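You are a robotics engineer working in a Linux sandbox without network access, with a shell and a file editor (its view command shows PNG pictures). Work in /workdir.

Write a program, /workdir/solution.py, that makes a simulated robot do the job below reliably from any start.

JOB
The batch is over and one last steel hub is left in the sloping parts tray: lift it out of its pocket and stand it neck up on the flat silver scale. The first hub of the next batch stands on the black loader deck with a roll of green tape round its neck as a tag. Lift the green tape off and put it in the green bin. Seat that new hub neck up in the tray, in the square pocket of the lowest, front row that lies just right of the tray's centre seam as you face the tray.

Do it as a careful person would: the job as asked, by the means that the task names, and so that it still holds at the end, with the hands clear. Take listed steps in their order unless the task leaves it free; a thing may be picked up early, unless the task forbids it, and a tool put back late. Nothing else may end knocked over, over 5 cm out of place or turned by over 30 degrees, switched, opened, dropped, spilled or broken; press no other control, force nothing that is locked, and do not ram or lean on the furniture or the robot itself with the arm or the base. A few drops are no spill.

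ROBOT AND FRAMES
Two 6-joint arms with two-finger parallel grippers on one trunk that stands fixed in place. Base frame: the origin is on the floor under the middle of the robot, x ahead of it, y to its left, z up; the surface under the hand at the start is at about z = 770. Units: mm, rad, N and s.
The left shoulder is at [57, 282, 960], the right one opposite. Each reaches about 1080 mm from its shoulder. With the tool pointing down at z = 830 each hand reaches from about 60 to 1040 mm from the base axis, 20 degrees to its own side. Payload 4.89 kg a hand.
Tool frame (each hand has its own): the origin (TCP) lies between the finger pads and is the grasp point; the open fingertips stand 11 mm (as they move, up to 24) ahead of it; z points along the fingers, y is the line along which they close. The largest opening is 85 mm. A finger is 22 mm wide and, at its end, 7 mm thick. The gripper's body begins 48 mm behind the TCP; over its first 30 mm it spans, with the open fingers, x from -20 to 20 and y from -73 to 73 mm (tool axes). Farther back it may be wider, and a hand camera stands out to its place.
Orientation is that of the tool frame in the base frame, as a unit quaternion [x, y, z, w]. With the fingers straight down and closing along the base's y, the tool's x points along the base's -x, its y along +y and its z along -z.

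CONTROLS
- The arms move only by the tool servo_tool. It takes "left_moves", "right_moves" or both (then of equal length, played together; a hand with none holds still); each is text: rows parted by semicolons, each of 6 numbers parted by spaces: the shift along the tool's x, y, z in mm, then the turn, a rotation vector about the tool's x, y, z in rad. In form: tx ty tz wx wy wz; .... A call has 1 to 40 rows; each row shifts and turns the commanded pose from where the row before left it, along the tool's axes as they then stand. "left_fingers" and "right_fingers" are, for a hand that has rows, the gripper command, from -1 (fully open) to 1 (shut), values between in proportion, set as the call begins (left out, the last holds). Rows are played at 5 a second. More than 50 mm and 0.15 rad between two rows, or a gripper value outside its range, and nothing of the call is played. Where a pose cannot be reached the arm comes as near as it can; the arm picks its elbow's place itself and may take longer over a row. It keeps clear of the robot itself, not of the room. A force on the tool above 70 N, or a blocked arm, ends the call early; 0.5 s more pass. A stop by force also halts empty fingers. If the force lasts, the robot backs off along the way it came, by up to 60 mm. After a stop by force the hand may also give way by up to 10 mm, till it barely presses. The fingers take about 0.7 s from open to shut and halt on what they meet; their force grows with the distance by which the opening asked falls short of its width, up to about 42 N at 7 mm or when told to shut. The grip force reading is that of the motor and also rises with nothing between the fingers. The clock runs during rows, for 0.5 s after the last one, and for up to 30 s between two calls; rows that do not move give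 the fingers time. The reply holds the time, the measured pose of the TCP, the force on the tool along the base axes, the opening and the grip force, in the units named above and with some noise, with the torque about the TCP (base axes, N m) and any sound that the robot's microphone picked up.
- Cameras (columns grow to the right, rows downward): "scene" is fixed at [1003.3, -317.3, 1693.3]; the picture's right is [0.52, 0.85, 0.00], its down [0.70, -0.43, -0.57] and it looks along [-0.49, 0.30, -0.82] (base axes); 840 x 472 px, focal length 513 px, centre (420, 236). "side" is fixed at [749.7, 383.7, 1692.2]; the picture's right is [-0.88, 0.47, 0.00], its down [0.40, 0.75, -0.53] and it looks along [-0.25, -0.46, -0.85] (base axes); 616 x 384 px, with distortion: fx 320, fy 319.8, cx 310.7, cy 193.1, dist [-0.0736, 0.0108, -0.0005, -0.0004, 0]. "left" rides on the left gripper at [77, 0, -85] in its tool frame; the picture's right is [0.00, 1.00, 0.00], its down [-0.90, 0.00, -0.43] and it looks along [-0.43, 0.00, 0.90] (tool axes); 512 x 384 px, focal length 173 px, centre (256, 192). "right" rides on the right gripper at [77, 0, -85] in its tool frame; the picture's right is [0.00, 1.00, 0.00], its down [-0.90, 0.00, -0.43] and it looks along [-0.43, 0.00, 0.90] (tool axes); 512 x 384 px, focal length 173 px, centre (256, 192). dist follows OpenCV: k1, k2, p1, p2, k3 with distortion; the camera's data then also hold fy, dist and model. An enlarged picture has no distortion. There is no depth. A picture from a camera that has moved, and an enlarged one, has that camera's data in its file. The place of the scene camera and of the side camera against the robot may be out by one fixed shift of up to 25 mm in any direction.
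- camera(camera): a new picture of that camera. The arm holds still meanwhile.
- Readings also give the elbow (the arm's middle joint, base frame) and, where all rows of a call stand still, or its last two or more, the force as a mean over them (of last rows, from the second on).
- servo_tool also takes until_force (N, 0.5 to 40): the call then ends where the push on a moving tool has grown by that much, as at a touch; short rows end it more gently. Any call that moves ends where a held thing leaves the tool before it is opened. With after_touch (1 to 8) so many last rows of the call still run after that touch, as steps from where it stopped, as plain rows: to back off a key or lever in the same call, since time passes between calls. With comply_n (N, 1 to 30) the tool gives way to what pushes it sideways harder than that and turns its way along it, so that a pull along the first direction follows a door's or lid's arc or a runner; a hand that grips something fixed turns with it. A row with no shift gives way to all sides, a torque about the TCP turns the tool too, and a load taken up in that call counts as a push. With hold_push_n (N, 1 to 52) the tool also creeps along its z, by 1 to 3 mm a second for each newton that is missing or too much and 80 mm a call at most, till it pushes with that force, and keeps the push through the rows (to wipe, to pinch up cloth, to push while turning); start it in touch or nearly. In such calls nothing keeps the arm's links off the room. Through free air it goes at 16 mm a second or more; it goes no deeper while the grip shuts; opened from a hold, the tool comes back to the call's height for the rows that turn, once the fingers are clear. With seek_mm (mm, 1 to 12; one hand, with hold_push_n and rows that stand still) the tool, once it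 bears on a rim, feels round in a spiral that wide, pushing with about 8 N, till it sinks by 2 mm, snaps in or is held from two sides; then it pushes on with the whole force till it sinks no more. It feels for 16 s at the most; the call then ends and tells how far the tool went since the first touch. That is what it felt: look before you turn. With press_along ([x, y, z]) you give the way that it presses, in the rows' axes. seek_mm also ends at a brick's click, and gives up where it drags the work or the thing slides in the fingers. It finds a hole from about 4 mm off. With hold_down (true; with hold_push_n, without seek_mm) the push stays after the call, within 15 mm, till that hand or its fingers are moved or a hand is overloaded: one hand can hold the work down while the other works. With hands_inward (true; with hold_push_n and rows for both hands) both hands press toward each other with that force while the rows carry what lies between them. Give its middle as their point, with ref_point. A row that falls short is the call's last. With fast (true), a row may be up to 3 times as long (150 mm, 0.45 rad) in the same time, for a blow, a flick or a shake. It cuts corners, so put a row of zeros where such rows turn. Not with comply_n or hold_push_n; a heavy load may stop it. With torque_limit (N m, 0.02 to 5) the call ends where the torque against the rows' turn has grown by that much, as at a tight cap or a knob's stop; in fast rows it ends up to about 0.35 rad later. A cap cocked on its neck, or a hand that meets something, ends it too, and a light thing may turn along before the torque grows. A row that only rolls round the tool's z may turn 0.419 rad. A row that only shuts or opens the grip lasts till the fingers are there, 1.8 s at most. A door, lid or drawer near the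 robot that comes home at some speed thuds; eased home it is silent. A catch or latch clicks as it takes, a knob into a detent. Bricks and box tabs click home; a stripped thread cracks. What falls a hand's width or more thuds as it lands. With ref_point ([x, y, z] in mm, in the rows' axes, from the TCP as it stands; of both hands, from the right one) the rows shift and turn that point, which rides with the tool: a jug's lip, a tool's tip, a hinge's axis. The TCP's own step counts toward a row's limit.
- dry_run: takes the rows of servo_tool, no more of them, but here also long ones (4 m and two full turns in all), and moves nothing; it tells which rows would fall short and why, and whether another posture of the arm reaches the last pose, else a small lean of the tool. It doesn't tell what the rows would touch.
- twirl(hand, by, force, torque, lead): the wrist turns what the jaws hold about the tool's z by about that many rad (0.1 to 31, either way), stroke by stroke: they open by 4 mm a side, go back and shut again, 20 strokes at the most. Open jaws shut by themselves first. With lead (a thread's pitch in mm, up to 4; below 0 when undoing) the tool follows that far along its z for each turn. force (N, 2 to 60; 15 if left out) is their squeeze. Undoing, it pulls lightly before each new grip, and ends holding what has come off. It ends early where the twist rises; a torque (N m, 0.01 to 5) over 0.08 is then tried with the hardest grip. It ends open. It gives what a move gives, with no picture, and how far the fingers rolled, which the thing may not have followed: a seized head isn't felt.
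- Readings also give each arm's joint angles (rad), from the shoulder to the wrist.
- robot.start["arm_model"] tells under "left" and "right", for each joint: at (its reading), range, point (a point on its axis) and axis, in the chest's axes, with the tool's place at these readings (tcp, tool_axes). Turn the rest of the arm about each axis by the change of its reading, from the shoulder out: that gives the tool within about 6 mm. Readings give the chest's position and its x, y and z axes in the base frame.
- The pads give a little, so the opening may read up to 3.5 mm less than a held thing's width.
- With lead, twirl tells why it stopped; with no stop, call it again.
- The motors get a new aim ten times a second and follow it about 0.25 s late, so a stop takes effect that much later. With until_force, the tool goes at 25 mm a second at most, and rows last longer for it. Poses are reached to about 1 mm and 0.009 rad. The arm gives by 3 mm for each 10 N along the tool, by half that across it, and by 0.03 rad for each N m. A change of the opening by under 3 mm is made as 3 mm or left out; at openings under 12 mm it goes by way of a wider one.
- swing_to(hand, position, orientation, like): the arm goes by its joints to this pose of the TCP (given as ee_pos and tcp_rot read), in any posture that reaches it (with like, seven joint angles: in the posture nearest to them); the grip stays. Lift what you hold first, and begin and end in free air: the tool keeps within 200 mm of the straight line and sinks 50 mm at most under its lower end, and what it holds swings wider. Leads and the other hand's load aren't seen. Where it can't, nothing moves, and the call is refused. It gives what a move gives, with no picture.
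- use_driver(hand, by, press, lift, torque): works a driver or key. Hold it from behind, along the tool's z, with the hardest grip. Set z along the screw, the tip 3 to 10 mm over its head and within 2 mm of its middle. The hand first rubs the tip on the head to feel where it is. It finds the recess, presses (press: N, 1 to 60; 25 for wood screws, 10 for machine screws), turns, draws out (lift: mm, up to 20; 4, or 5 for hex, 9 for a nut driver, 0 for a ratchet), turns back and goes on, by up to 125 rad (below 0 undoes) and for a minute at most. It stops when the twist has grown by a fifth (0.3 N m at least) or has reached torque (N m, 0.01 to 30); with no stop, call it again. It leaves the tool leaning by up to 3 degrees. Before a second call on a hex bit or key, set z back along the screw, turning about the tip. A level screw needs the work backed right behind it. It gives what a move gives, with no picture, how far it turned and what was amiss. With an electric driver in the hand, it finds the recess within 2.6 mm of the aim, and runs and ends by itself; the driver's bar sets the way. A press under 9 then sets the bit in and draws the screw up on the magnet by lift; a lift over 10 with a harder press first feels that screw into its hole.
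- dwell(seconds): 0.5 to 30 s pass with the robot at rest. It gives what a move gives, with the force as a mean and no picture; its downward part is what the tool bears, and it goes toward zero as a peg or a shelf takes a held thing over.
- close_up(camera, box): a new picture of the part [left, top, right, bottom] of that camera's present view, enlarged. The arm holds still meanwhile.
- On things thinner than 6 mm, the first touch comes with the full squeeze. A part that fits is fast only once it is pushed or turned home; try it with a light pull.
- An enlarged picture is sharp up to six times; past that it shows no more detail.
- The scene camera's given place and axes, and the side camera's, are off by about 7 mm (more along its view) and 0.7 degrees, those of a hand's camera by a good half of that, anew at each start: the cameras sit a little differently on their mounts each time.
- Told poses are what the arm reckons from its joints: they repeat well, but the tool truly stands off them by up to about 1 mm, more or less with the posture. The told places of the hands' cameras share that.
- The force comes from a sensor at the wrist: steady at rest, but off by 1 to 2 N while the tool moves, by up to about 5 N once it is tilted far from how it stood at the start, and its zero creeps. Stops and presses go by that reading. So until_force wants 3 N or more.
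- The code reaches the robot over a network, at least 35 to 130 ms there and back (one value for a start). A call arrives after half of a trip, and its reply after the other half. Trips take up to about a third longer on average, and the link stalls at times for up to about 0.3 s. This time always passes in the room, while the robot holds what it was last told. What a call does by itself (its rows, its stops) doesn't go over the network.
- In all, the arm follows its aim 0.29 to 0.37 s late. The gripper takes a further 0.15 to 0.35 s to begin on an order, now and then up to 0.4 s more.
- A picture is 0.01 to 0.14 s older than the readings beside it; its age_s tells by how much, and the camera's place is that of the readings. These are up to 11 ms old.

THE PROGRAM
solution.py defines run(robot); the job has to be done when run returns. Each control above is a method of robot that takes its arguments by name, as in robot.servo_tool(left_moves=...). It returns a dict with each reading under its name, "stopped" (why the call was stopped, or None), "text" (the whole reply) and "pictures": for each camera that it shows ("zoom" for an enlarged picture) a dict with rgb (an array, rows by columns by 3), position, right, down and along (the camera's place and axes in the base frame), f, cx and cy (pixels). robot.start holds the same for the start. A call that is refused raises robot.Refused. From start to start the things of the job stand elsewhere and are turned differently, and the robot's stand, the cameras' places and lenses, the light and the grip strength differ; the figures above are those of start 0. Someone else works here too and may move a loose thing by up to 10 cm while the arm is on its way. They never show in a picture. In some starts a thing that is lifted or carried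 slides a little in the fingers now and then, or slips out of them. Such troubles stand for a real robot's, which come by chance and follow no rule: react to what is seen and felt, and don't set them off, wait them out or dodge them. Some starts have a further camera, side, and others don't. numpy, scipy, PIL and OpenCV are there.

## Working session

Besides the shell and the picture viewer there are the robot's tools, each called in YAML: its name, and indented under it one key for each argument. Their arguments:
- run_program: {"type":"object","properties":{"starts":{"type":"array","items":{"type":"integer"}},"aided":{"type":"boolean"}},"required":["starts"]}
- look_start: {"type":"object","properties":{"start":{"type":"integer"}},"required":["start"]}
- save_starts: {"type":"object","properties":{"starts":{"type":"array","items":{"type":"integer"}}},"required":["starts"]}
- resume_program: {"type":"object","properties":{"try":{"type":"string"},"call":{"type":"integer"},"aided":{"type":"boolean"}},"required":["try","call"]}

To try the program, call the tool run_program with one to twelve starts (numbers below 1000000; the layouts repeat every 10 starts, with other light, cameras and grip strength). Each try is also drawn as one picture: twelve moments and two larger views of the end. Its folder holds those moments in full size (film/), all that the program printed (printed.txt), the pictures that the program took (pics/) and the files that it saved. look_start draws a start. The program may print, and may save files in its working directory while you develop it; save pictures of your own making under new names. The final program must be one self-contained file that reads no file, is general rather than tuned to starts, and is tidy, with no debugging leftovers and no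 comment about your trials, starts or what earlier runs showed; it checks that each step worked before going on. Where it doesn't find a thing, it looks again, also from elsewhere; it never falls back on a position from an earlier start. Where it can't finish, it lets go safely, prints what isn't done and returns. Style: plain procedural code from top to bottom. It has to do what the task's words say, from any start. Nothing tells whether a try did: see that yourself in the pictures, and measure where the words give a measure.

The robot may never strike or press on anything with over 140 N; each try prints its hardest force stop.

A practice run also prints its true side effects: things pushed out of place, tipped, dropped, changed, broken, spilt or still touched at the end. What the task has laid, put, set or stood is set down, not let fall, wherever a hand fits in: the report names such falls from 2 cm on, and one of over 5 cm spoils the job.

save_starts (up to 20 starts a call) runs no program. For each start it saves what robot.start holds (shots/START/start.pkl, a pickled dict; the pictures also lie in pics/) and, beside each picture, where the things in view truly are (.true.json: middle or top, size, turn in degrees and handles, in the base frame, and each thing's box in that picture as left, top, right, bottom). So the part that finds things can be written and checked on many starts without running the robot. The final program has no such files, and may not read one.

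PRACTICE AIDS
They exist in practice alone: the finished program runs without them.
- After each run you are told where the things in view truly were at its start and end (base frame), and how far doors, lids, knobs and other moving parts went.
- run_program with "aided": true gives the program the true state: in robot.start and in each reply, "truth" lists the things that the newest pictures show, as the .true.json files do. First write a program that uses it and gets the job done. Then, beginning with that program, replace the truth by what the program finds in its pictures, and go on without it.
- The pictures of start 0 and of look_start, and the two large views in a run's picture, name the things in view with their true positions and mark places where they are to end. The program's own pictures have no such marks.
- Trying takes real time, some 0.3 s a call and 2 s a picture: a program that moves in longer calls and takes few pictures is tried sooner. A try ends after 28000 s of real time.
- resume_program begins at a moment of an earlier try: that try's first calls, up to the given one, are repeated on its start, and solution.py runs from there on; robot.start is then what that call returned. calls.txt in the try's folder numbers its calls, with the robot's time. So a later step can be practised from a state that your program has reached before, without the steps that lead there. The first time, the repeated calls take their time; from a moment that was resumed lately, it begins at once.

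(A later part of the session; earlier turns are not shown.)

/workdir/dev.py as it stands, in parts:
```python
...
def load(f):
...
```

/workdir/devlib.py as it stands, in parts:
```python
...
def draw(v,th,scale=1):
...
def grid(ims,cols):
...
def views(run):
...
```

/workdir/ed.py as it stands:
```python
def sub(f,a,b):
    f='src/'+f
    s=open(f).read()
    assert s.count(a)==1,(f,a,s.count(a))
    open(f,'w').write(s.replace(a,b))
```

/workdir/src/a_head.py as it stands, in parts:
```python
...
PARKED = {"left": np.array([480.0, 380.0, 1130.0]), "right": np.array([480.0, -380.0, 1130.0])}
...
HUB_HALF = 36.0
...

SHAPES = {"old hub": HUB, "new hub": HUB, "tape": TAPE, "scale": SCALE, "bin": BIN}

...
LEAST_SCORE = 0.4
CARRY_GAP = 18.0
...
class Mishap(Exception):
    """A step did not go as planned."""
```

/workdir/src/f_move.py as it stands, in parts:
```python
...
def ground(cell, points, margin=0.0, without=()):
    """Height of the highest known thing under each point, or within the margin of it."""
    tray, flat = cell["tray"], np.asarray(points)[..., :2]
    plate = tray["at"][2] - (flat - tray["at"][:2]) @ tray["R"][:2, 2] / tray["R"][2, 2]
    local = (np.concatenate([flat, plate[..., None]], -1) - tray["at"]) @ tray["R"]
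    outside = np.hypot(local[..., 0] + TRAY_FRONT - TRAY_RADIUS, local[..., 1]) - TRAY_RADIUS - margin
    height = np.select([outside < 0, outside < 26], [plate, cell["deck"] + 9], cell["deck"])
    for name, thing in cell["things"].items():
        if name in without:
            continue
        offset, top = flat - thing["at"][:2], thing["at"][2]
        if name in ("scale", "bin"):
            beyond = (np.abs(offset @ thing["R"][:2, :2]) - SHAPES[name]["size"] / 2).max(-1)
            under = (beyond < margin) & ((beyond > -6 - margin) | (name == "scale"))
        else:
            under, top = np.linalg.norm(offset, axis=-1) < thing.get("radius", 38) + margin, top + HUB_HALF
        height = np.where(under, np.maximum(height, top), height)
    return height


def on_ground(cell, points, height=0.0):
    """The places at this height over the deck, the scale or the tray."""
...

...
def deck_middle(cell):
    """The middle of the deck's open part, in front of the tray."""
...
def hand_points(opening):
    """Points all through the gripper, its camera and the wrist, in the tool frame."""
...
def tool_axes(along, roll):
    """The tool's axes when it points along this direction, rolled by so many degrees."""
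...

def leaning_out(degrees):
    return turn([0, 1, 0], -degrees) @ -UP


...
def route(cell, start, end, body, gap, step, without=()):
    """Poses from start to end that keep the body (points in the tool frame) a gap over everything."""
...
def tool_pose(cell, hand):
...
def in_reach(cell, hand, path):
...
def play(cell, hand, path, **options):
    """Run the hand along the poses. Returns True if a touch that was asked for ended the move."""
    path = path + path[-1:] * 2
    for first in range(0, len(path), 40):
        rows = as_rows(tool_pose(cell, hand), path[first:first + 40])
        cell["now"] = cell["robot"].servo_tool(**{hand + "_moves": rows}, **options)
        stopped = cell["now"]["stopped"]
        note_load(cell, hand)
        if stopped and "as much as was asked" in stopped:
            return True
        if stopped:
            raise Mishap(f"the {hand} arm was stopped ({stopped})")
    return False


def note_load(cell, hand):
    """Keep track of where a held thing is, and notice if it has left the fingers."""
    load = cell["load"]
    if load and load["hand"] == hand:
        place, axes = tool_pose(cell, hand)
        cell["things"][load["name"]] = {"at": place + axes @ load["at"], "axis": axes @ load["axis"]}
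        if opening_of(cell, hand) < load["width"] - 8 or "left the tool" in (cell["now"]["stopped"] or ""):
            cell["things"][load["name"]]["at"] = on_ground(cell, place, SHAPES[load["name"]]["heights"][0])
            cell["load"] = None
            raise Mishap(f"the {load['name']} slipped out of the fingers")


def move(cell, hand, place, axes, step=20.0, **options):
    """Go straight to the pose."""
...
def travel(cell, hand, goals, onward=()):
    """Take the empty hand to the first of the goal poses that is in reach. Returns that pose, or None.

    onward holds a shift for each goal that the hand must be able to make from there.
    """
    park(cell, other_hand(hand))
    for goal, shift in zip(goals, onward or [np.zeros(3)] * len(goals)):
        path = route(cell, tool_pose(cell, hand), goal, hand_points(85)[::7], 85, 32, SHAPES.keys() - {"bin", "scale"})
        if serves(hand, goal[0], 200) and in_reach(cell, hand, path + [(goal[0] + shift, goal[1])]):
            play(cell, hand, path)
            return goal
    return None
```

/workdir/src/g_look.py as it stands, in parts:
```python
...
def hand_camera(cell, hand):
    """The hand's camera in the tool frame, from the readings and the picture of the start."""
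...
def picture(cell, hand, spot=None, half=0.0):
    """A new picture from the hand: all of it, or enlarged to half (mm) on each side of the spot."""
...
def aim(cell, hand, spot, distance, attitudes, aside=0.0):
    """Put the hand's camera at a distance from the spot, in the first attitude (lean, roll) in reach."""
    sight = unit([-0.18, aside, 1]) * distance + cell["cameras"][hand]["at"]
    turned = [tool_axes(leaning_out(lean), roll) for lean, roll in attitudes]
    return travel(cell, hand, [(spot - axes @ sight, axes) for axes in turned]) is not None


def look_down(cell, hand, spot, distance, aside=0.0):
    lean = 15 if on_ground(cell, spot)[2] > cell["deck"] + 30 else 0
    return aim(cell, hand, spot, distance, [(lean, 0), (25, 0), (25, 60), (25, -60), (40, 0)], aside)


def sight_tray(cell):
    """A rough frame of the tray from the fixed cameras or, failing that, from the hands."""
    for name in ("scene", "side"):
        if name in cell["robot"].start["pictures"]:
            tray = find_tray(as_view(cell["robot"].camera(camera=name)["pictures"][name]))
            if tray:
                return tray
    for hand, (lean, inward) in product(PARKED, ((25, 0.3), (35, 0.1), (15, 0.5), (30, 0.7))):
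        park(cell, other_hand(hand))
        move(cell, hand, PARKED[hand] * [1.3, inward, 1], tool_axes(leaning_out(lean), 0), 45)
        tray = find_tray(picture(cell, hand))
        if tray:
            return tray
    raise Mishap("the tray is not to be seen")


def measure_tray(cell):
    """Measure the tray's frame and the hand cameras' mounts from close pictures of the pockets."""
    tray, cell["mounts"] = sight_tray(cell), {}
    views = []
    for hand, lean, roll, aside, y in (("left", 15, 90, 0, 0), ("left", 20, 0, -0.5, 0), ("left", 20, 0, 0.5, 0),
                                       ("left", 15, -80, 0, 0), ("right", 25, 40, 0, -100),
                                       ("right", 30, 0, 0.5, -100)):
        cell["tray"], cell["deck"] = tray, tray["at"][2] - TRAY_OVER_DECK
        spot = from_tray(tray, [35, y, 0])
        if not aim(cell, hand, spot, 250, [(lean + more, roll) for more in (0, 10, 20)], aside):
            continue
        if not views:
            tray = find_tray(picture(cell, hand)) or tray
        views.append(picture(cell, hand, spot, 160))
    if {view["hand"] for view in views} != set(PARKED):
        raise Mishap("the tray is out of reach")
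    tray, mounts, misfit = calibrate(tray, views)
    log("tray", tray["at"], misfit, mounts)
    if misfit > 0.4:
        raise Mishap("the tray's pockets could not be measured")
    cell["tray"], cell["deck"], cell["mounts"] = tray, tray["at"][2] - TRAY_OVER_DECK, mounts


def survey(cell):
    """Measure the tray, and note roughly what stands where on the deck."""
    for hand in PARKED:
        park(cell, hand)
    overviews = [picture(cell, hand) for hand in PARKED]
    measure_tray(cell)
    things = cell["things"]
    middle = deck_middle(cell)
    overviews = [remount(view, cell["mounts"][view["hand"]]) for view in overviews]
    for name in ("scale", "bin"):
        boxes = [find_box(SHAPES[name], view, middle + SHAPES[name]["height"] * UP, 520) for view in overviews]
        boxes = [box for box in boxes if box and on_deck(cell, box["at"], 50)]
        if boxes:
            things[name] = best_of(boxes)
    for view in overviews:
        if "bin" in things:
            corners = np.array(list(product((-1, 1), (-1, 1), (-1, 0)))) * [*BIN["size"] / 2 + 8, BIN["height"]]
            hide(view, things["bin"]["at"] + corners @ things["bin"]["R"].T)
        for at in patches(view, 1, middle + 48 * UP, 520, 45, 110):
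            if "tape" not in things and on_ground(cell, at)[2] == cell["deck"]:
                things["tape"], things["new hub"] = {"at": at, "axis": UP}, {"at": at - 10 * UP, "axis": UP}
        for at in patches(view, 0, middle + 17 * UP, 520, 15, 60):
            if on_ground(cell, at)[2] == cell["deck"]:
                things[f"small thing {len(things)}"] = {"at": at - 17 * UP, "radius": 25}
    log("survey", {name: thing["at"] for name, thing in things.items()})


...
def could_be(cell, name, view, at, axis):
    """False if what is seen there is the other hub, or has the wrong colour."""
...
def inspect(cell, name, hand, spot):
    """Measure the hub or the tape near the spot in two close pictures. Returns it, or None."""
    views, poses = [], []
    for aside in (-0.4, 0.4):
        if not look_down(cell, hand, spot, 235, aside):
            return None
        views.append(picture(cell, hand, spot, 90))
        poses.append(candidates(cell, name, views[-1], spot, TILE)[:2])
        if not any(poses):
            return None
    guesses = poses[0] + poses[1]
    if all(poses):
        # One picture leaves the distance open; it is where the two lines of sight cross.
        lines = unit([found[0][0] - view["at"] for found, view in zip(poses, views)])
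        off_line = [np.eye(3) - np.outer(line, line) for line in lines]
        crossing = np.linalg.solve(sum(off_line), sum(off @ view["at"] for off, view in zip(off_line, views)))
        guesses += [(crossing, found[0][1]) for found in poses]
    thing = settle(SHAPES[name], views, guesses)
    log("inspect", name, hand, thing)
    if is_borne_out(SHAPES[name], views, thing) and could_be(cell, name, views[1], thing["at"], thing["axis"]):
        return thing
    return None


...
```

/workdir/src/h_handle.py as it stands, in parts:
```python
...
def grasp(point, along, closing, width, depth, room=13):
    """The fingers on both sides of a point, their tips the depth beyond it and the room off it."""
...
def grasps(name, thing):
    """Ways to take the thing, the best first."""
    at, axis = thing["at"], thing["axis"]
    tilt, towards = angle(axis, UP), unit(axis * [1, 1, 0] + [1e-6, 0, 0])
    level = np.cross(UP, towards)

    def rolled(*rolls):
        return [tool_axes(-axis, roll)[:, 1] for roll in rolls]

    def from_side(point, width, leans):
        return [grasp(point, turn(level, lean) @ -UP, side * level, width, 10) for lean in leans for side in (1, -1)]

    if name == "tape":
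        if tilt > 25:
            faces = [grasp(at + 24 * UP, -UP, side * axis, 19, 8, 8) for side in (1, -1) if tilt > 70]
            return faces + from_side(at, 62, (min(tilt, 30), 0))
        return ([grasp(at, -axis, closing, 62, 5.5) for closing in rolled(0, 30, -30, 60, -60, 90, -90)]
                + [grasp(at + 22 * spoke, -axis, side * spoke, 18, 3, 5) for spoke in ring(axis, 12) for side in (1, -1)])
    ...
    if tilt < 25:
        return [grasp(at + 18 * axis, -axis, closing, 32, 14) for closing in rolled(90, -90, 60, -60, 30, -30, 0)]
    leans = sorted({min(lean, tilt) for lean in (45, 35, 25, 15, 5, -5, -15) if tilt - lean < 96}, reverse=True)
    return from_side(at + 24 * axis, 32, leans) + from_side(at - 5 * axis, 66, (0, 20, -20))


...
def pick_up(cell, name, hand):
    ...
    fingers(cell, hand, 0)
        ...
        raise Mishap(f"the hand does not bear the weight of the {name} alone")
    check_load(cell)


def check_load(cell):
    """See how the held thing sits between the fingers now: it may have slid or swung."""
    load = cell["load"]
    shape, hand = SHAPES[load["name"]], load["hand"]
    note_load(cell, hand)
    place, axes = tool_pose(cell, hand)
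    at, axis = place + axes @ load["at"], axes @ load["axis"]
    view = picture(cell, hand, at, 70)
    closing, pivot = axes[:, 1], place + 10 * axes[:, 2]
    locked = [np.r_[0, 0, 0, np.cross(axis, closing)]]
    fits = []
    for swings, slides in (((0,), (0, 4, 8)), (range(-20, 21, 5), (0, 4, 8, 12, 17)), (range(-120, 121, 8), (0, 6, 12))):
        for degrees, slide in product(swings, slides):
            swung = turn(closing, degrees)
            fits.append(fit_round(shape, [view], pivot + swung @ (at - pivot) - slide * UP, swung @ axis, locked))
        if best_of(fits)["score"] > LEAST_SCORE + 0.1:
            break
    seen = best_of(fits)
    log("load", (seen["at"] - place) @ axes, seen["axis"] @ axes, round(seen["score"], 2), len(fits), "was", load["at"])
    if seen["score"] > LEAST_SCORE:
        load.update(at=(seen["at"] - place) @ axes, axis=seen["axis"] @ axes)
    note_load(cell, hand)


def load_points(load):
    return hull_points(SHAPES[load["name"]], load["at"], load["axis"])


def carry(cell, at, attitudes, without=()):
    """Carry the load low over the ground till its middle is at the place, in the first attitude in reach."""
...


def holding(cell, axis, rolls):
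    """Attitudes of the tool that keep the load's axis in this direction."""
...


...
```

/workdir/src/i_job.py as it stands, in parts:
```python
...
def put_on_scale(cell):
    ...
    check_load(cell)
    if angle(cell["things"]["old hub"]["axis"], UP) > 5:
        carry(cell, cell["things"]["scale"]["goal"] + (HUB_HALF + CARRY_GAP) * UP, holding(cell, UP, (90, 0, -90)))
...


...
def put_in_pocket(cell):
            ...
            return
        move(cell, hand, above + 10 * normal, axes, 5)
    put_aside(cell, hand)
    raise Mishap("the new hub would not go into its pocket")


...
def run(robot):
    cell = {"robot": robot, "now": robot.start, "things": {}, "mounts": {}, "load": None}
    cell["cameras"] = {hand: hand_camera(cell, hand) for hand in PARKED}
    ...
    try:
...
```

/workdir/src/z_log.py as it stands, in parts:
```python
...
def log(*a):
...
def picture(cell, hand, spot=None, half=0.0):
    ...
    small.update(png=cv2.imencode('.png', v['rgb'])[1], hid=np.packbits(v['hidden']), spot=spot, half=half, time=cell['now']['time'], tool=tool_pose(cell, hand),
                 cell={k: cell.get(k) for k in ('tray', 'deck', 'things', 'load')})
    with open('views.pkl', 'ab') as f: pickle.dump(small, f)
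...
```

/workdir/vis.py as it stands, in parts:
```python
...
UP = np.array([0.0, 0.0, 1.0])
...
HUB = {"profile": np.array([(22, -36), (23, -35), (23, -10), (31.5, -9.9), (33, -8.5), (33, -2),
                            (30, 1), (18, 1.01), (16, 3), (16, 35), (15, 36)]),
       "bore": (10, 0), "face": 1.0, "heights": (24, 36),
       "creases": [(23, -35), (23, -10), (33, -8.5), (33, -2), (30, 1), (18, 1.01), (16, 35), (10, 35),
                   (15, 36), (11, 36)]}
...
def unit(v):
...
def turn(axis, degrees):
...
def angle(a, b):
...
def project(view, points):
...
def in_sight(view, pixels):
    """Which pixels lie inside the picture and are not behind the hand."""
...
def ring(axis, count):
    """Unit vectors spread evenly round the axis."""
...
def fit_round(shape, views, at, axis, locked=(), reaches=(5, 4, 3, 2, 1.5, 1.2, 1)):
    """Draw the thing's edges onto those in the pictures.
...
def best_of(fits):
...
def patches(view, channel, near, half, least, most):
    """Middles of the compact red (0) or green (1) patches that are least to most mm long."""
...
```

run_program:
  starts: [30,24,28,29]

```text
start 30: the program ran to its end; ended at 351 s after 221 calls; force stops 0; side effects: hub tipped; hub was dropped, not set down; picture: runs/013_start30/film.png
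truly, at the start (base frame, mm): steel hub middle [777.0, 266.0, 866.0], turned 180.0 degrees; parts scale pan top [478.0, 180.0, 788.0], turned -90.0 degrees; insulating tape middle [510.0, -30.0, 816.0], turned -90.0 degrees; green parts bin middle [572.0, -376.0, 810.0], turned -178.0 degrees; steel hub middle [510.0, -30.0, 806.0], turned -90.0 degrees; middle front tray pocket top [789.0, 54.0, 832.0], turned -46.0 degrees; parts scale middle [460.0, 180.0, 779.0], turned -90.0 degrees; red bore plug middle [430.0, 360.0, 787.0], turned -90.0 degrees; parts scale tare button middle [374.0, 125.0, 789.0], slid to -0.0 (shut 0.0, open 2.0)
truly, at the end (base frame, mm): steel hub middle [459.0, 370.0, 804.0], turned 149.0 degrees; parts scale pan top [478.0, 180.0, 788.0], turned -90.0 degrees; insulating tape middle [510.0, -30.0, 816.0], turned -90.0 degrees; green parts bin middle [572.0, -376.0, 810.0], turned -178.0 degrees; steel hub middle [510.0, -30.0, 806.0], turned -90.0 degrees; middle front tray pocket top [789.0, 54.0, 832.0], turned -46.0 degrees; parts scale middle [460.0, 180.0, 779.0], turned -90.0 degrees; red bore plug middle [408.0, 361.0, 787.0], turned -72.0 degrees; parts scale tare button middle [374.0, 125.0, 789.0], slid to -0.0 (shut 0.0, open 2.0)
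truly, parts that move: parts scale tare button slides from 0 (shut) to 2 (open) mm: -0 at the start, -0 to -0 on the way, -0 at the end
drop old hub 0.15 0 0
Starting over with the old hub: injected
Starting over with the old hub: no hand can get at the old hub
Starting over with the old hub: no hand can get at the old hub
Starting over with the old hub: no hand can get at the old hub
Starting over with the old hub: no hand can get at the old hub
Starting over with the old hub: no hand can get at the old hub
Starting over with the old hub: no hand can get at the old hub
Starting over with the old hub: no hand can get at the old hub
Starting over with the old hub: no hand can get at the old hub
Starting over with the old hub: no hand can get at the old hub
Stopped: no hand can get at the old hub
Not done: stand the old hub on the scale; put the tape in the bin; seat the new hub in its pocket

start 24: the program ran to its end; ended at 520 s after 340 calls; force stops 0; side effects: insulating tape was dropped, not set down; insulating tape was let fall 9 cm into its place; picture: runs/013_start24/film.png
truly, at the start (base frame, mm): steel hub middle [827.0, 266.0, 866.0], turned 180.0 degrees; parts scale pan top [528.0, 180.0, 788.0], turned -90.0 degrees; insulating tape middle [560.0, -30.0, 816.0], turned -90.0 degrees; green parts bin middle [467.0, -381.0, 810.0], turned 81.0 degrees; steel hub middle [560.0, -30.0, 806.0], turned -90.0 degrees; middle front tray pocket top [839.0, 54.0, 832.0], turned -46.0 degrees; parts scale middle [510.0, 180.0, 779.0], turned -90.0 degrees; parts scale tare button middle [424.0, 125.0, 789.0], slid to -0.0 (shut 0.0, open 2.0); red bore plug middle [480.0, 360.0, 787.0], turned -90.0 degrees
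truly, at the end (base frame, mm): steel hub middle [528.0, 182.0, 824.0], turned 158.0 degrees; parts scale pan top [528.0, 180.0, 788.0], turned -90.0 degrees; insulating tape middle [471.0, -379.0, 783.0], turned 12.0 degrees; green parts bin middle [467.0, -381.0, 810.0], turned 81.0 degrees; steel hub middle [830.0, 53.0, 867.0], turned -67.0 degrees; middle front tray pocket top [839.0, 54.0, 832.0], turned -46.0 degrees; red bore plug middle [480.0, 360.0, 787.0], turned -90.0 degrees; parts scale middle [510.0, 180.0, 779.0], turned -90.0 degrees; parts scale tare button middle [424.0, 125.0, 789.0], slid to -0.0 (shut 0.0, open 2.0)
truly, parts that move: parts scale tare button slides from 0 (shut) to 2 (open) mm: -0 at the start, -0 to -0 on the way, -0 at the end
drop old hub 0.68 0 0
Starting over with the old hub: injected
drop tape 1.0 0 0
Starting over with the tape: injected
drop new hub 0.9 0 0
Starting over with the new hub: injected
The job is done.

start 28: the program ran to its end; ended at 385 s after 239 calls; force stops 0; side effects: none; picture: runs/013_start28/film.png
truly, at the start (base frame, mm): steel hub middle [877.0, 266.0, 866.0], turned -180.0 degrees; parts scale pan top [578.0, 180.0, 788.0], turned -90.0 degrees; insulating tape middle [610.0, -30.0, 816.0], turned -90.0 degrees; green parts bin middle [509.0, -242.0, 810.0], turned -98.0 degrees; steel hub middle [610.0, -30.0, 806.0], turned -90.0 degrees; middle front tray pocket top [889.0, 54.0, 832.0], turned -46.0 degrees; parts scale middle [560.0, 180.0, 779.0], turned -90.0 degrees; red bore plug middle [530.0, 360.0, 787.0], turned -90.0 degrees; parts scale tare button middle [474.0, 125.0, 789.0], slid to -0.0 (shut 0.0, open 2.0)
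truly, at the end (base frame, mm): steel hub middle [579.0, 181.0, 824.0], turned -180.0 degrees; parts scale pan top [578.0, 180.0, 788.0], turned -90.0 degrees; insulating tape middle [508.0, -243.0, 783.0], turned 40.0 degrees; green parts bin middle [509.0, -242.0, 810.0], turned -98.0 degrees; steel hub middle [881.0, 53.0, 867.0], turned -87.0 degrees; middle front tray pocket top [889.0, 54.0, 832.0], turned -46.0 degrees; red bore plug middle [530.0, 360.0, 787.0], turned -90.0 degrees; parts scale middle [560.0, 180.0, 779.0], turned -90.0 degrees; parts scale tare button middle [474.0, 125.0, 789.0], slid to -0.0 (shut 0.0, open 2.0)
truly, parts that move: parts scale tare button slides from 0 (shut) to 2 (open) mm: -0 at the start, -0 to -0 on the way, -0 at the end
drop old hub 0.42 0 0
Starting over with the old hub: the old hub slipped out of the fingers
drop tape 0.65 0 0
Starting over with the tape: injected
drop new hub 0.75 0 0
Starting over with the new hub: injected
The job is done.

start 29: the program ran to its end; ended at 439 s after 298 calls; force stops 0; side effects: none; picture: runs/013_start29/film.png
truly, at the start (base frame, mm): steel hub middle [827.0, 316.0, 866.0], turned -180.0 degrees; parts scale pan top [528.0, 230.0, 788.0], turned -90.0 degrees; insulating tape middle [560.0, 20.0, 816.0], turned -90.0 degrees; green parts bin middle [491.0, -162.0, 810.0], turned -44.0 degrees; steel hub middle [560.0, 20.0, 806.0], turned -90.0 degrees; middle front tray pocket top [839.0, 104.0, 832.0], turned -46.0 degrees; parts scale middle [510.0, 230.0, 779.0], turned -90.0 degrees; parts scale tare button middle [424.0, 175.0, 789.0], slid to -0.0 (shut 0.0, open 2.0); red bore plug middle [480.0, 410.0, 787.0], turned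 -90.0 degrees
truly, at the end (base frame, mm): steel hub middle [526.0, 228.0, 824.0], turned -129.0 degrees; parts scale pan top [528.0, 230.0, 788.0], turned -90.0 degrees; insulating tape middle [492.0, -248.0, 783.0], turned 142.0 degrees; green parts bin middle [489.0, -245.0, 810.0], turned -48.0 degrees; steel hub middle [829.0, 104.0, 867.0], turned -93.0 degrees; middle front tray pocket top [839.0, 104.0, 832.0], turned -46.0 degrees; red bore plug middle [480.0, 410.0, 787.0], turned -90.0 degrees; parts scale middle [510.0, 230.0, 779.0], turned -90.0 degrees; parts scale tare button middle [424.0, 175.0, 789.0], slid to -0.0 (shut 0.0, open 2.0)
truly, parts that move: parts scale tare button slides from 0 (shut) to 2 (open) mm: -0 at the start, -0 to -0 on the way, -0 at the end
drop old hub 0.3 0 0
Starting over with the old hub: injected
drop tape 0.3 0 0
Starting over with the tape: injected
drop new hub 0.6 0 0
Starting over with the new hub: injected
The job is done.
```

```bash
cd /workdir && grep -A14 "DROPPED tape" runs/013_start24/log.txt | cut -c1-150; grep -A16 "DROPPED" runs/013_start30/log.txt | cut -c1-220; cat > t11.py <<'E'
from devlib import *
V=views('013_start30')
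cv2.imwrite('v/a.png',grid([v['rgb'] for v in V[-2:]],2))
print(V[-1]['cell']['things'])
E
python t11.py; cat shots/0/pics/*left*.true.json 2>/dev/null | head -0; python - <<'E'
import json,glob
f=sorted(glob.glob('/workdir/shots/*/**/*.true.json',recursive=True))[0]
d=json.load(open(f))
for t in (d if isinstance(d,list) else d.get('things',d)): print(t)
E
```

```text
281 DROPPED tape [ 472.3 -379.1  894.1]
281 MISHAP injected
292 bin [ 470.86 -379.2   853.58] -9 [ 470.86 -379.2   853.58]
298 inspect tape right {'at': ([ 472.43, -379.46,  787.09]), 'axis': ([-0.01,  0.  ,  1.  ]), 'score': 0.6301542179964541}
298 borne out [0.63 0.63]
298 ways 22
305 drift tape [-0.28 -0.39  0.  ] 0.5507503420654458
305 borne out [0.57]
309 drift tape [-0.6  -0.41  0.  ] 0.645820396803077
309 borne out [0.69]
314 closed 61.2 62 34.3
318 weight 1.05
318 load [ 0.29  0.27 12.78] [ 0.01  0.   -1.  ] 0.69 3 was [ 0.12 -0.06 13.11]
321 hover bin (([ 466.86, -383.2 ,  853.58]), -9)
328 set down 24.649015572839062 23.5
80 DROPPED old hub [695.7 245.2 904. ]
80 MISHAP injected
90 scale [461.56 180.7  789.65] 0 [479.56 180.7  789.65]
97 inspect old hub left {'at': ([692.85, 322.09, 802.85]), 'axis': ([-0.99,  0.15, -0.02]), 'score': 0.23901350399221938}
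97 borne out [0.22 0.25]
100 lookout old hub [695.7  245.2  780.65] [(([660.15, 329.83, 806.47]), 0.2), (([658.85, 340.5 , 795.58]), 0.4), (([652.3 , 328.57, 795.63]), 0.24), (([667.03, 334.01, 825.18]), 0.29)]
110 inspect old hub left {'at': ([646.25, 359.93, 810.19]), 'axis': ([-0.22, -0.6 , -0.77]), 'score': 0.26629485229403593}
110 borne out [0.36 0.18]
114 lookout old hub [625.56 379.7  771.65] [(([646.57, 352.33, 828.96]), 0.3), (([647.57, 357.2 , 822.41]), 0.33), (([646.02, 342.17, 796.04]), 0.25), (([647.06, 365.2 , 801.9 ]), 0.24)]
125 inspect old hub left {'at': ([645.21, 366.01, 815.4 ]), 'axis': ([-0.16, -0.14, -0.98]), 'score': 0.25084243799004957}
125 borne out [0.34 0.16]
128 lookout old hub [625.56 109.7  771.65] [(([653.25, 317.43, 810.53]), 0.32), (([664.59, 326.6 , 789.73]), 0.36), (([674.38, 264.15, 809.94]), 0.18), (([690.78,  95.5 , 816.9 ]), 0.29)]
139 inspect old hub left {'at': ([658.24, 327.51, 806.14]), 'axis': ([ 0.14,  0.31, -0.94]), 'score': 0.2864938155815908}
139 borne out [0.21 0.45]
146 inspect old hub left {'at': ([655.74, 325.6 , 810.83]), 'axis': ([ 0.16,  0.33, -0.93]), 'score': 0.3272743607331053}
146 borne out [0.24 0.46]
150 lookout old hub [835.56 379.7  860.61] [(([905.54, 230.61, 940.98]), 0.26), (([858.48, 522.27, 844.86]), 0.14), (([962.65, 266.29, 931.21]), 0.25), (([953.5 , 465.84, 941.04]), 0.19)]
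{'bin': {'at': array([ 577.56, -375.3 ,  851.65]), 'R': array([[ 0.05,  1.  ,  0.  ],
       [-1.  ,  0.05,  0.  ],
       [ 0.  ,  0.  ,  1.  ]]), 'yaw': -87, 'score': np.float32(0.6197841), 'goal': array([ 577.56, -375.3 ,  851.65])}, 'tape': {'at': array([508.24, -21.59, 819.65]), 'axis': array([0., 0., 1.])}, 'new hub': {'at': array([508.24, -21.59, 809.65]), 'axis': array([0., 0., 1.])}, 'small thing 4': {'at': array([430.9 , 359.96, 771.65]), 'radius': 25}, 'old hub': {'at': array([459.63, 370.32, 805.05]), 'axis': array([-0.46,  0.81,  0.36]), 'score': 0.659504618794171}, 'scale': {'at': array([461.56, 180.7 , 789.65]), 'R': array([[1., 0., 0.],
       [0., 1., 0.],
       [0., 0., 1.]]), 'yaw': 0, 'score': np.float32(0.930789), 'goal': array([479.56, 180.7 , 789.65])}}
{'name': 'steel hub', 'centre': [777.0, 266.0, 866.0], 'size': [66.0, 66.0, 72.0], 'yaw': -180.0, 'tilt': 15, 'foot_top_z': [823.0, 910.0], 'box': [241, 237, 264, 262]}
{'name': 'parts scale pan', 'top': [478.0, 180.0, 788.0], 'size': [146.0, 140.0], 'yaw': -90.0}
{'name': 'insulating tape', 'centre': [510.0, -30.0, 816.0], 'size': [62.0, 62.0, 19.0], 'yaw': -90.0, 'tilt': 0, 'foot_top_z': [807.0, 826.0], 'box': [116, 139, 147, 166]}
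{'name': 'green parts bin', 'centre': [572.0, -376.0, 810.0], 'size': [150.0, 220.0, 80.0], 'yaw': -178.0, 'tilt': 0, 'foot_top_z': [770.0, 850.0], 'box': [0, 144, 76, 208]}
{'name': 'steel hub', 'centre': [510.0, -30.0, 806.0], 'size': [66.0, 66.0, 72.0], 'yaw': -90.0, 'tilt': 0, 'foot_top_z': [770.0, 842.0], 'box': [118, 138, 152, 164]}
{'name': 'middle front tray pocket', 'top': [789.0, 54.0, 832.0], 'size': [50.0, 50.0], 'yaw': -46.0}
{'name': 'red bore plug', 'centre': [430.0, 360.0, 787.0], 'size': [30.0, 30.0, 34.0], 'yaw': -90.0, 'tilt': 0, 'foot_top_z': [770.0, 804.0], 'box': [284, 110, 296, 124]}
{'name': 'parts scale', 'centre': [460.0, 180.0, 779.0], 'size': [170.0, 220.0, 18.0], 'yaw': -90.0, 'tilt': 0, 'foot_top_z': [770.0, 788.0], 'box': [176, 78, 252, 172]}
{'name': 'parts scale tare button', 'centre': [374.0, 125.0, 789.0], 'handles': [[374.0, 125.0, 791.0]], 'moves': 'slides', 'axis': [0.0, 0.0, -1.0], 'now': -0.0, 'shut_open': [0.0, 2.0], 'box': [185, 86, 193, 95]}
```

View /workdir/v/a.png

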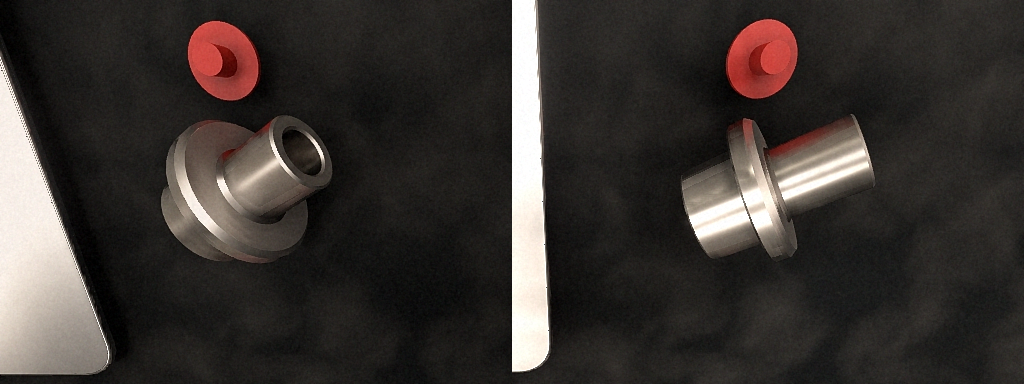

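```bash
cd /workdir && for s in 24 28 29; do echo == $s; grep -E "tray|DROP|MISHAP|inspect|ways|load" runs/013_start$s/log.txt | sed "s/'at': //; s/'axis': //; s/'score': //; s/was.*//" | cut -c1-100 | grep -A7 -E "DROP|slipped" | grep -v injected; done; grep -h "^.. tray" runs/01[023]*/log.txt | cut -c1-32 | tr '\n' ' '
```

```text
== 24
80 DROPPED old hub [612.4 204.3 873.4]
96 inspect old hub left {([682.5 , 211.49, 804.9 ]), ([ 0.34,  0.09, -0.94]), 0.30913652281817106}
110 inspect old hub left {([691.26, 211.55, 803.68]), ([ 0.9 ,  0.02, -0.43]), 0.5780825046474637}
110 ways 3
128 load [-5.17  0.47 10.55] [-0.9  -0.    0.44] 0.65 3 
131 load [-4.87  0.08 10.49] [-0.9  -0.    0.43] 0.72 3 
151 inspect old hub left {([673.93, 354.88, 806.76]), ([0.92, 0.  , 0.39]), 0.555361025474305}
--
281 DROPPED tape [ 472.3 -379.1  894.1]
298 inspect tape right {([ 472.43, -379.46,  787.09]), ([-0.01,  0.  ,  1.  ]), 0.6301542179964541}
298 ways 22
318 load [ 0.29  0.27 12.78] [ 0.01  0.   -1.  ] 0.69 3 
343 inspect tape right {([ 472.03, -378.49,  786.89]), ([-0.01,  0.  ,  1.  ]), 0.6320655687535754}
355 inspect new hub left {([560.61, -29.76, 810.01]), ([-0., -0.,  1.]), 0.5463240649722148}
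355 ways 7
--
380 DROPPED new hub [797.8  48.2 919.8]
394 inspect new hub left {([826.3 , -12.66, 900.47]), ([ 0.53, -0.73,  0.42]), 0.13171419463775502}
414 inspect new hub left {([693.19,  49.85, 808.32]), ([-0.91, -0.21,  0.36]), 0.5810957631011799}
414 ways 11
436 load [-9.71 -0.28 36.66] [ 0.43  0.   -0.9 ] 0.72 141 
442 load [-9.78 -0.   36.38] [ 0.44  0.   -0.9 ] 0.7 3 
460 inspect new hub left {([632.45,   4.97, 809.92]), ([0., 0., 1.]), 0.5734942496699637}
== 28
85 MISHAP the old hub slipped out of the fingers
103 inspect old hub left {([744.34, 220.53, 806.65]), ([ 0., -0.,  1.]), 0.6032660134716826}
103 ways 7
124 load [ 0.42 -0.84 26.19] [-0. -0. -1.] 0.64 3 
128 load [ 0.23 -0.87 26.49] [-0.01 -0.   -1.  ] 0.57 3 
147 inspect old hub left {([579.39, 180.11, 824.72]), ([ 0., -0.,  1.]), 0.5788934301697525}
163 inspect tape right {([609.57, -30.61, 816.81]), ([-0.01, -0.  ,  1.  ]), 0.6191532704701066}
163 ways 25
--
189 DROPPED tape [ 537.4 -182.6  887.8]
206 inspect tape right {([ 530.41, -240.3 ,  784.04]), ([-0.01,  0.  ,  1.  ]), 0.6021635651354881}
206 ways 19
228 load [ 0.34 -1.51 12.36] [ 0.01 -0.   -1.  ] 0.7 3 
255 inspect tape right {([ 507.23, -242.91,  784.25]), ([-0.01, -0.  ,  1.  ]), 0.6311055693491995}
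268 inspect new hub left {([609.88, -30.65, 807.07]), ([ 0., -0.,  1.]), 0.5750809470543965}
268 ways 7
--
295 DROPPED new hub [816.2  37.3 908.9]
310 inspect new hub left {([819.75,  37.1 , 865.53]), ([-0.26, -0.  ,  0.97]), 0.5865575000314293}
310 ways 7
331 load [ 0.56 -0.91 25.64] [-0.01  0.01 -1.  ] 0.63 3 
334 load [ 0.71 -0.37 42.4 ] [ 0.05  0.02 -1.  ] 0.41 141 
345 load [ 0.28 -0.13 45.31] [-0.02 -0.02 -1.  ] 0.57 48 
366 inspect new hub left {([881.07,  52.4 , 867.68]), ([-0.26, -0.  ,  0.97]), 0.5868971227897385}
== 29
78 DROPPED old hub [712.2 285.7 893.8]
94 inspect old hub left {([702.22, 345.47, 832.76]), ([ 0.35,  0.19, -0.92]), 0.24698746562471294}
106 inspect old hub left {([697.91, 372.9 , 829.78]), ([ 0.12,  0.37, -0.92]), 0.24534124791650266}
113 inspect old hub left {([705.05, 381.17, 804.66]), ([ 0.16,  0.33, -0.93]), 0.2767560396117136}
128 inspect old hub left {([710.34, 408.57, 792.71]), ([ 0.11, -0.37, -0.92]), 0.1882942825937972}
134 inspect old hub left {([706.02, 397.12, 769.78]), ([ 0.09, -0.28, -0.95]), 0.2650755063872275}
147 inspect old hub left {([581.9 , 392.88, 805.13]), ([0., 0., 1.]), 0.6313033449543668}
--
225 DROPPED tape [534.3 -45.6 886.7]
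240 inspect tape right {([534.01, -47.96, 779.31]), ([-0.01,  0.  ,  1.  ]), 0.69733827441473}
240 ways 15
261 load [-0.6   0.15 12.97] [-0.   -0.01 -1.  ] 0.72 3 
287 inspect tape right {([ 491.59, -248.89,  783.19]), ([-0.01,  0.  ,  1.  ]), 0.6332831150419416}
298 inspect new hub left {([559.4 ,  18.77, 805.06]), ([0., 0., 1.]), 0.610390092997578}
298 ways 7
--
323 DROPPED new hub [719.   71.6 895.5]
336 inspect new hub left {([700.43,  63.73, 802.86]), ([-0.92, -0.14,  0.36]), 0.6037895251935279}
336 ways 11
359 load [-20.45  -0.8   15.73] [ 0.9   0.04 -0.43] 0.43 141 
381 inspect new hub left {([695.15,  61.87, 805.12]), ([0.01, 0.  , 1.  ]), 0.5770915346040669}
381 ways 7
401 load [ 0.18  0.2  26.14] [-0.  0. -1.] 0.69 3 
30 tray [835.37 109.77 847.5 ] 0 30 tray [835.54 110.08 846.62] 0 30 tray [835.1  110.5  844.66] 0 30 tray [885.17 109.27 847.57] 0 33 tray [885.28 109.1  846.01] 0 29 tray [834.86 158.74 845.18] 0 30 tray [835.09 110.47 844.68] 0 33 tray [885.46 109.12 845.62] 0 29 tray [834.35 158.99 846.74] 0 29 tray [785.29 109.72 847.96] 0 29 tray [784.58 109.53 845.54] 0 32 tray [785.33 109.53 846.83] 0 30 tray [834.86 109.8  849.08] 0 34 tray [885.33 109.05 845.94] 0 29 tray [835.03 158.77 844.75] 0 29 tray [785.56 109.7  847.15] 0 
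```

```bash
cd /workdir && tail -22 runs/013_start28/log.txt | head -14 | cut -c1-140; cat > t11.py <<'E'
from devlib import *
V=[v for v in views('013_start28') if v['half']==70][-3:]
ims=[]
for v in V:
    c=v['cell'];load=c['load']; place,axes=v['tool']
    at, axis = place + axes @ load["at"], axes @ load["axis"]
    locked = [np.r_[0, 0, 0, np.cross(axis, axes[:,1])]]
    F=[fit_round(HUB,[v],at-s*UP,axis,locked) for s in range(0,30,2)]
    print([round(f['score'],2) for f in F]); b=best_of(F); b['shape']=HUB; print((b['at']-place)@axes,b['axis']@axes)
    ims.append(draw(v,b))
cv2.imwrite('v/a.png',grid(ims,3))
E
python t11.py
```

```text
295 MISHAP injected
310 inspect new hub left {'at': ([819.75,  37.1 , 865.53]), 'axis': ([-0.26, -0.  ,  0.97]), 'score': 0.5865575000314293}
310 borne out [0.55 0.58]
310 ways 7
318 drift new hub [0.29 0.35 0.  ] 0.5952333437610386
318 borne out [0.64]
322 drift new hub [0.5  0.25 0.  ] 0.5648293416260579
322 borne out [0.65]
328 closed 32.0 32 29.8
331 weight 7.819999999999999
331 load [ 0.56 -0.91 25.64] [-0.01  0.01 -1.  ] 0.63 3 was [-0.05 -0.33 26.28]
334 load [ 0.71 -0.37 42.4 ] [ 0.05  0.02 -1.  ] 0.41 141 was [ 0.56 -0.91 25.64]
343 pocket 4.289604370207986 [-0.8, 1.4, -3.8]
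345 load [ 0.28 -0.13 45.31] [-0.02 -0.02 -1.  ] 0.57 48 was [ 0.71 -0.37 42.4 ]
[0.63, 0.63, 0.63, 0.63, 0.26, 0.25, 0.27, 0.22, 0.17, 0.18, 0.19, 0.24, 0.24, 0.25, 0.24]
[ 0.56 -0.91 25.64] [-0.01  0.01 -1.  ]
[0.25, 0.17, 0.19, 0.24, 0.33, 0.38, 0.4, 0.41, 0.41, 0.42, 0.41, 0.42, 0.45, 0.45, 0.4]
[ 0.07 -0.11 44.33] [ 0.03  0.01 -1.  ]
[0.45, 0.44, 0.45, 0.45, 0.45, 0.3, 0.33, 0.32, 0.31, 0.32, 0.25, 0.24, 0.2, 0.2, 0.18]
[ 0.45 -0.15 44.02] [ 0.04  0.02 -1.  ]
```

View /workdir/v/a.png

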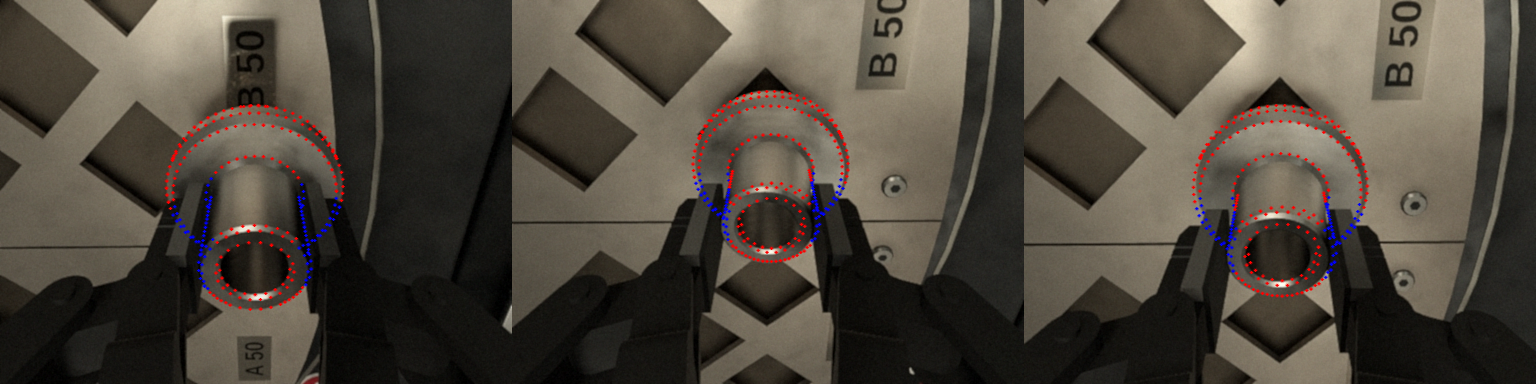

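```bash
cd /workdir && python - <<'E'
from ed import sub
import re
s=open('src/h_handle.py').read()
a=s.index('def check_load'); b=s.index('def load_points')
s=s[:a]+'''def check_load(cell):
    """See how the held thing sits between the fingers now: it may have slid or swung."""
    load = cell["load"]
    shape, hand = SHAPES[load["name"]], load["hand"]
    note_load(cell, hand)
    thing, (place, axes) = cell["things"][load["name"]], tool_pose(cell, hand)
    view = picture(cell, hand, thing["at"], 75)
    closing, pivot = axes[:, 1], place + 10 * axes[:, 2]

    def fits(guess, swings, slides):
        turns = [turn(closing, degrees) for degrees in swings]
        return [fit_round(shape, [view], pivot + swung @ (guess["at"] - pivot) - slide * UP, swung @ guess["axis"],
                          [np.r_[0, 0, 0, np.cross(swung @ guess["axis"], closing)]])
                for swung, slide in product(turns, slides)]

    seen = best_of(fits(thing, [0], (0, 5)))
    for swings, slides in ((range(-15, 16, 5), range(0, 29, 4)), (range(-120, 121, 8), (0, 6, 12))):
        if seen["score"] < LEAST_SCORE + 0.15:
            seen = best_of([seen] + fits(thing, swings, slides))
            seen = best_of([seen] + fits(seen, range(-6, 7, 2), (-3, 0, 3)))
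    log("load", (seen["at"] - place) @ axes, seen["axis"] @ axes, round(seen["score"], 2))
    if seen["score"] > LEAST_SCORE:
        load.update(at=(seen["at"] - place) @ axes, axis=seen["axis"] @ axes)
    note_load(cell, hand)


'''+s[b:]
a=s.index('def carry'); b=s.index('def holding')
s=s[:a]+'''def carry(cell, at, attitudes):
    """Carry the load's middle to the place, in the first attitude in reach.

    It goes low over the ground, so that a fall is short, and in legs with a look at it after each.
    """
    load = cell["load"]
    hand = load["hand"]

    def path_in(axes):
        body = np.concatenate([load_points(load), hand_points(load["width"])[::7]])
        goal = (at - axes @ load["at"], axes)
        return route(cell, tool_pose(cell, hand), goal, body, CARRY_GAP - 3, 18, [load["name"]])

    for axes in attitudes:
        path = path_in(axes)
        if in_reach(cell, hand, path + [(path[-1][0] + 35 * axes[:, 2], axes)]):
            for _ in range(20):
                play(cell, hand, path[:6] if len(path) > 8 else path)
                check_load(cell)
                if len(path) <= 8:
                    return
                path = path_in(axes)
            break
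    raise Mishap(f"the {hand} hand cannot carry the {load['name']} there")


'''+s[b:]
open('src/h_handle.py','w').write(s)
sub('h_handle.py','''    def from_side(point, width, leans):
        return [grasp(point, turn(level, lean) @ -UP, side * level, width, 10) for lean in leans for side in (1, -1)]
''','''    def from_side(point, width, leans, room=13):
        return [grasp(point, turn(level, lean) @ -UP, side * level, width, 10, room)
                for lean, side in product(leans, (1, -1))]
''')
sub('h_handle.py','''        return [grasp(at + 18 * axis, -axis, closing, 32, 14) for closing in rolled(90, -90, 60, -60, 30, -30, 0)]''',
'''        return [grasp(at + 18 * axis, -axis, closing, 32, 14, room)
                for room, closing in product((13, 5), rolled(90, -90, 60, -60, 30, -30, 0))]''')
sub('h_handle.py','''    return from_side(at + 24 * axis, 32, leans) + from_side(at - 5 * axis, 66, (0, 20, -20))''',
'''    return (from_side(at + 24 * axis, 32, leans) + from_side(at + 28 * axis, 32, leans, 4)
            + from_side(at - 5 * axis, 66, (0, 20, -20)) + from_side(at - 25 * axis, 46, (0, -20, -35), 5))''')
sub('i_job.py','''    check_load(cell)
    if angle(cell["things"]["old hub"]''','''    if angle(cell["things"]["old hub"]''')
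sub('i_job.py','''        check_load(cell)
        axes = tool_pose''','''        axes = tool_pose''')
sub('i_job.py','''        move(cell, hand, above + 10 * normal, axes, 5)
''','''        move(cell, hand, above + 10 * normal, axes, 5)
        check_load(cell)
''')
sub('f_move.py','''def leaning_out(degrees):
    return turn([0, 1, 0], -degrees) @ -UP
''','''def leaning(out, left, roll):
    """The tool's axes when it points so many degrees out and to the left of straight down."""
    return tool_axes(turn([1, 0, 0], left) @ turn([0, 1, 0], -out) @ -UP, roll)
''')
sub('f_move.py','''np.linalg.norm(offset, axis=-1) < thing.get("radius", 38) + margin, top + HUB_HALF
        height = np.where(under, np.maximum(height, top), height)
    return height''','''np.linalg.norm(offset, axis=-1) < 38 + margin, top + HUB_HALF
        height = np.where(under, np.maximum(height, top), height)
    for plug in cell["plugs"] if margin else []:
        under = np.linalg.norm(flat - plug[:2], axis=-1) < PLUG["radius"] + margin
        height = np.where(under, np.maximum(height, cell["deck"] + PLUG["height"]), height)
    return height''')
sub('a_head.py','''SHAPES = {''','''# A red plug stands on the deck and has to be left alone.
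PLUG = {"radius": 17.0, "height": 35.0}

SHAPES = {''')
sub('g_look.py','''    """Put the hand's camera at a distance from the spot, in the first attitude (lean, roll) in reach."""
    sight = unit([-0.18, aside, 1]) * distance + cell["cameras"][hand]["at"]
    turned = [tool_axes(leaning_out(lean), roll) for lean, roll in attitudes]
    return travel(cell, hand, [(spot - axes @ sight, axes) for axes in turned]) is not None
''','''    """Put the hand's camera at a distance from the spot, in the first of the attitudes that is in reach."""
    sight = unit([-0.18, aside, 1]) * distance + cell["cameras"][hand]["at"]
    return travel(cell, hand, [(spot - axes @ sight, axes) for axes in attitudes])
''')
sub('g_look.py','''    return aim(cell, hand, spot, distance, [(lean, 0), (25, 0), (25, 60), (25, -60), (40, 0)], aside)''',
'''    attitudes = [leaning(out, 0, roll) for out, roll in ((lean, 0), (25, 0), (25, 60), (25, -60), (40, 0))]
    return aim(cell, hand, spot, distance, attitudes, aside)''')
sub('g_look.py','''tool_axes(leaning_out(lean), 0), 45)''','''leaning(lean, 0, 0), 45)''')
sub('g_look.py','''    for hand, lean, roll, aside, y in (("left", 15, 90, 0, 0), ("left", 20, 0, -0.5, 0), ("left", 20, 0, 0.5, 0),
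                                       ("left", 15, -80, 0, 0), ("right", 25, 40, 0, -100),
                                       ("right", 30, 0, 0.5, -100)):
''','''    for hand, out, left, roll, y in (("left", 15, 0, 90, 0), ("left", 15, -32, 0, 0), ("left", 15, 28, 0, 0),
                                     ("left", 15, 0, -80, 0), ("right", 25, 0, 40, -100), ("right", 25, 30, 0, -100)):
''')
sub('g_look.py','''[(lean + more, roll) for more in (0, 10, 20)], aside):''','''[leaning(out + more, left, roll) for more in (0, 10, 20)]):''')
sub('g_look.py','''        for at in patches(view, 0, middle + 17 * UP, 520, 15, 60):
            if on_ground(cell, at)[2] == cell["deck"]:
                things[f"small thing {len(things)}"] = {"at": at - 17 * UP, "radius": 25}
''','''        note_plugs(cell, view)
''')
sub('g_look.py','''def survey(cell):''','''def note_plugs(cell, view):
    """Bring the places of small red things up to date, as far as this picture shows the deck."""
    level = deck_middle(cell) + PLUG["height"] / 2 * UP
    unseen = [at for at in cell["plugs"] if not in_sight(view, project(view, at + 30 * ring(UP, 6))).all()]
    seen = [at for at in patches(view, 0, level, 620, 15, 60) if on_ground(cell, at)[2] == cell["deck"]]
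    cell["plugs"] = unseen + seen


def survey(cell):''')
sub('g_look.py','''could_be(cell, name, views[1], thing["at"], thing["axis"]):
''','''could_be(cell, name, views[1], thing["at"], thing["axis"]):
        note_plugs(cell, views[1])
''')
sub('f_move.py','''Returns that pose, or None.''','''False if none is.''')
sub('f_move.py','''            return goal
    return None''','''            return True
    return False''')
sub('i_job.py','''"things": {}, "mounts"''','''"things": {}, "plugs": [], "mounts"''')
sub('z_log.py',"""'things', 'load')""","""'things', 'load', 'plugs')""")
E
cat > tests/cal.py <<'E'


def run(robot):
    cell = {"robot": robot, "now": robot.start, "things": {}, "plugs": [], "mounts": {}, "load": None}
    cell["cameras"] = {hand: hand_camera(cell, hand) for hand in PARKED}
    survey(cell)
    log(cell["plugs"])
    for hand in PARKED:
        inspect(cell, "tape", hand, cell["things"]["tape"]["at"])
E
sh mk.sh tests/cal.py
```

```text
(no output)
```

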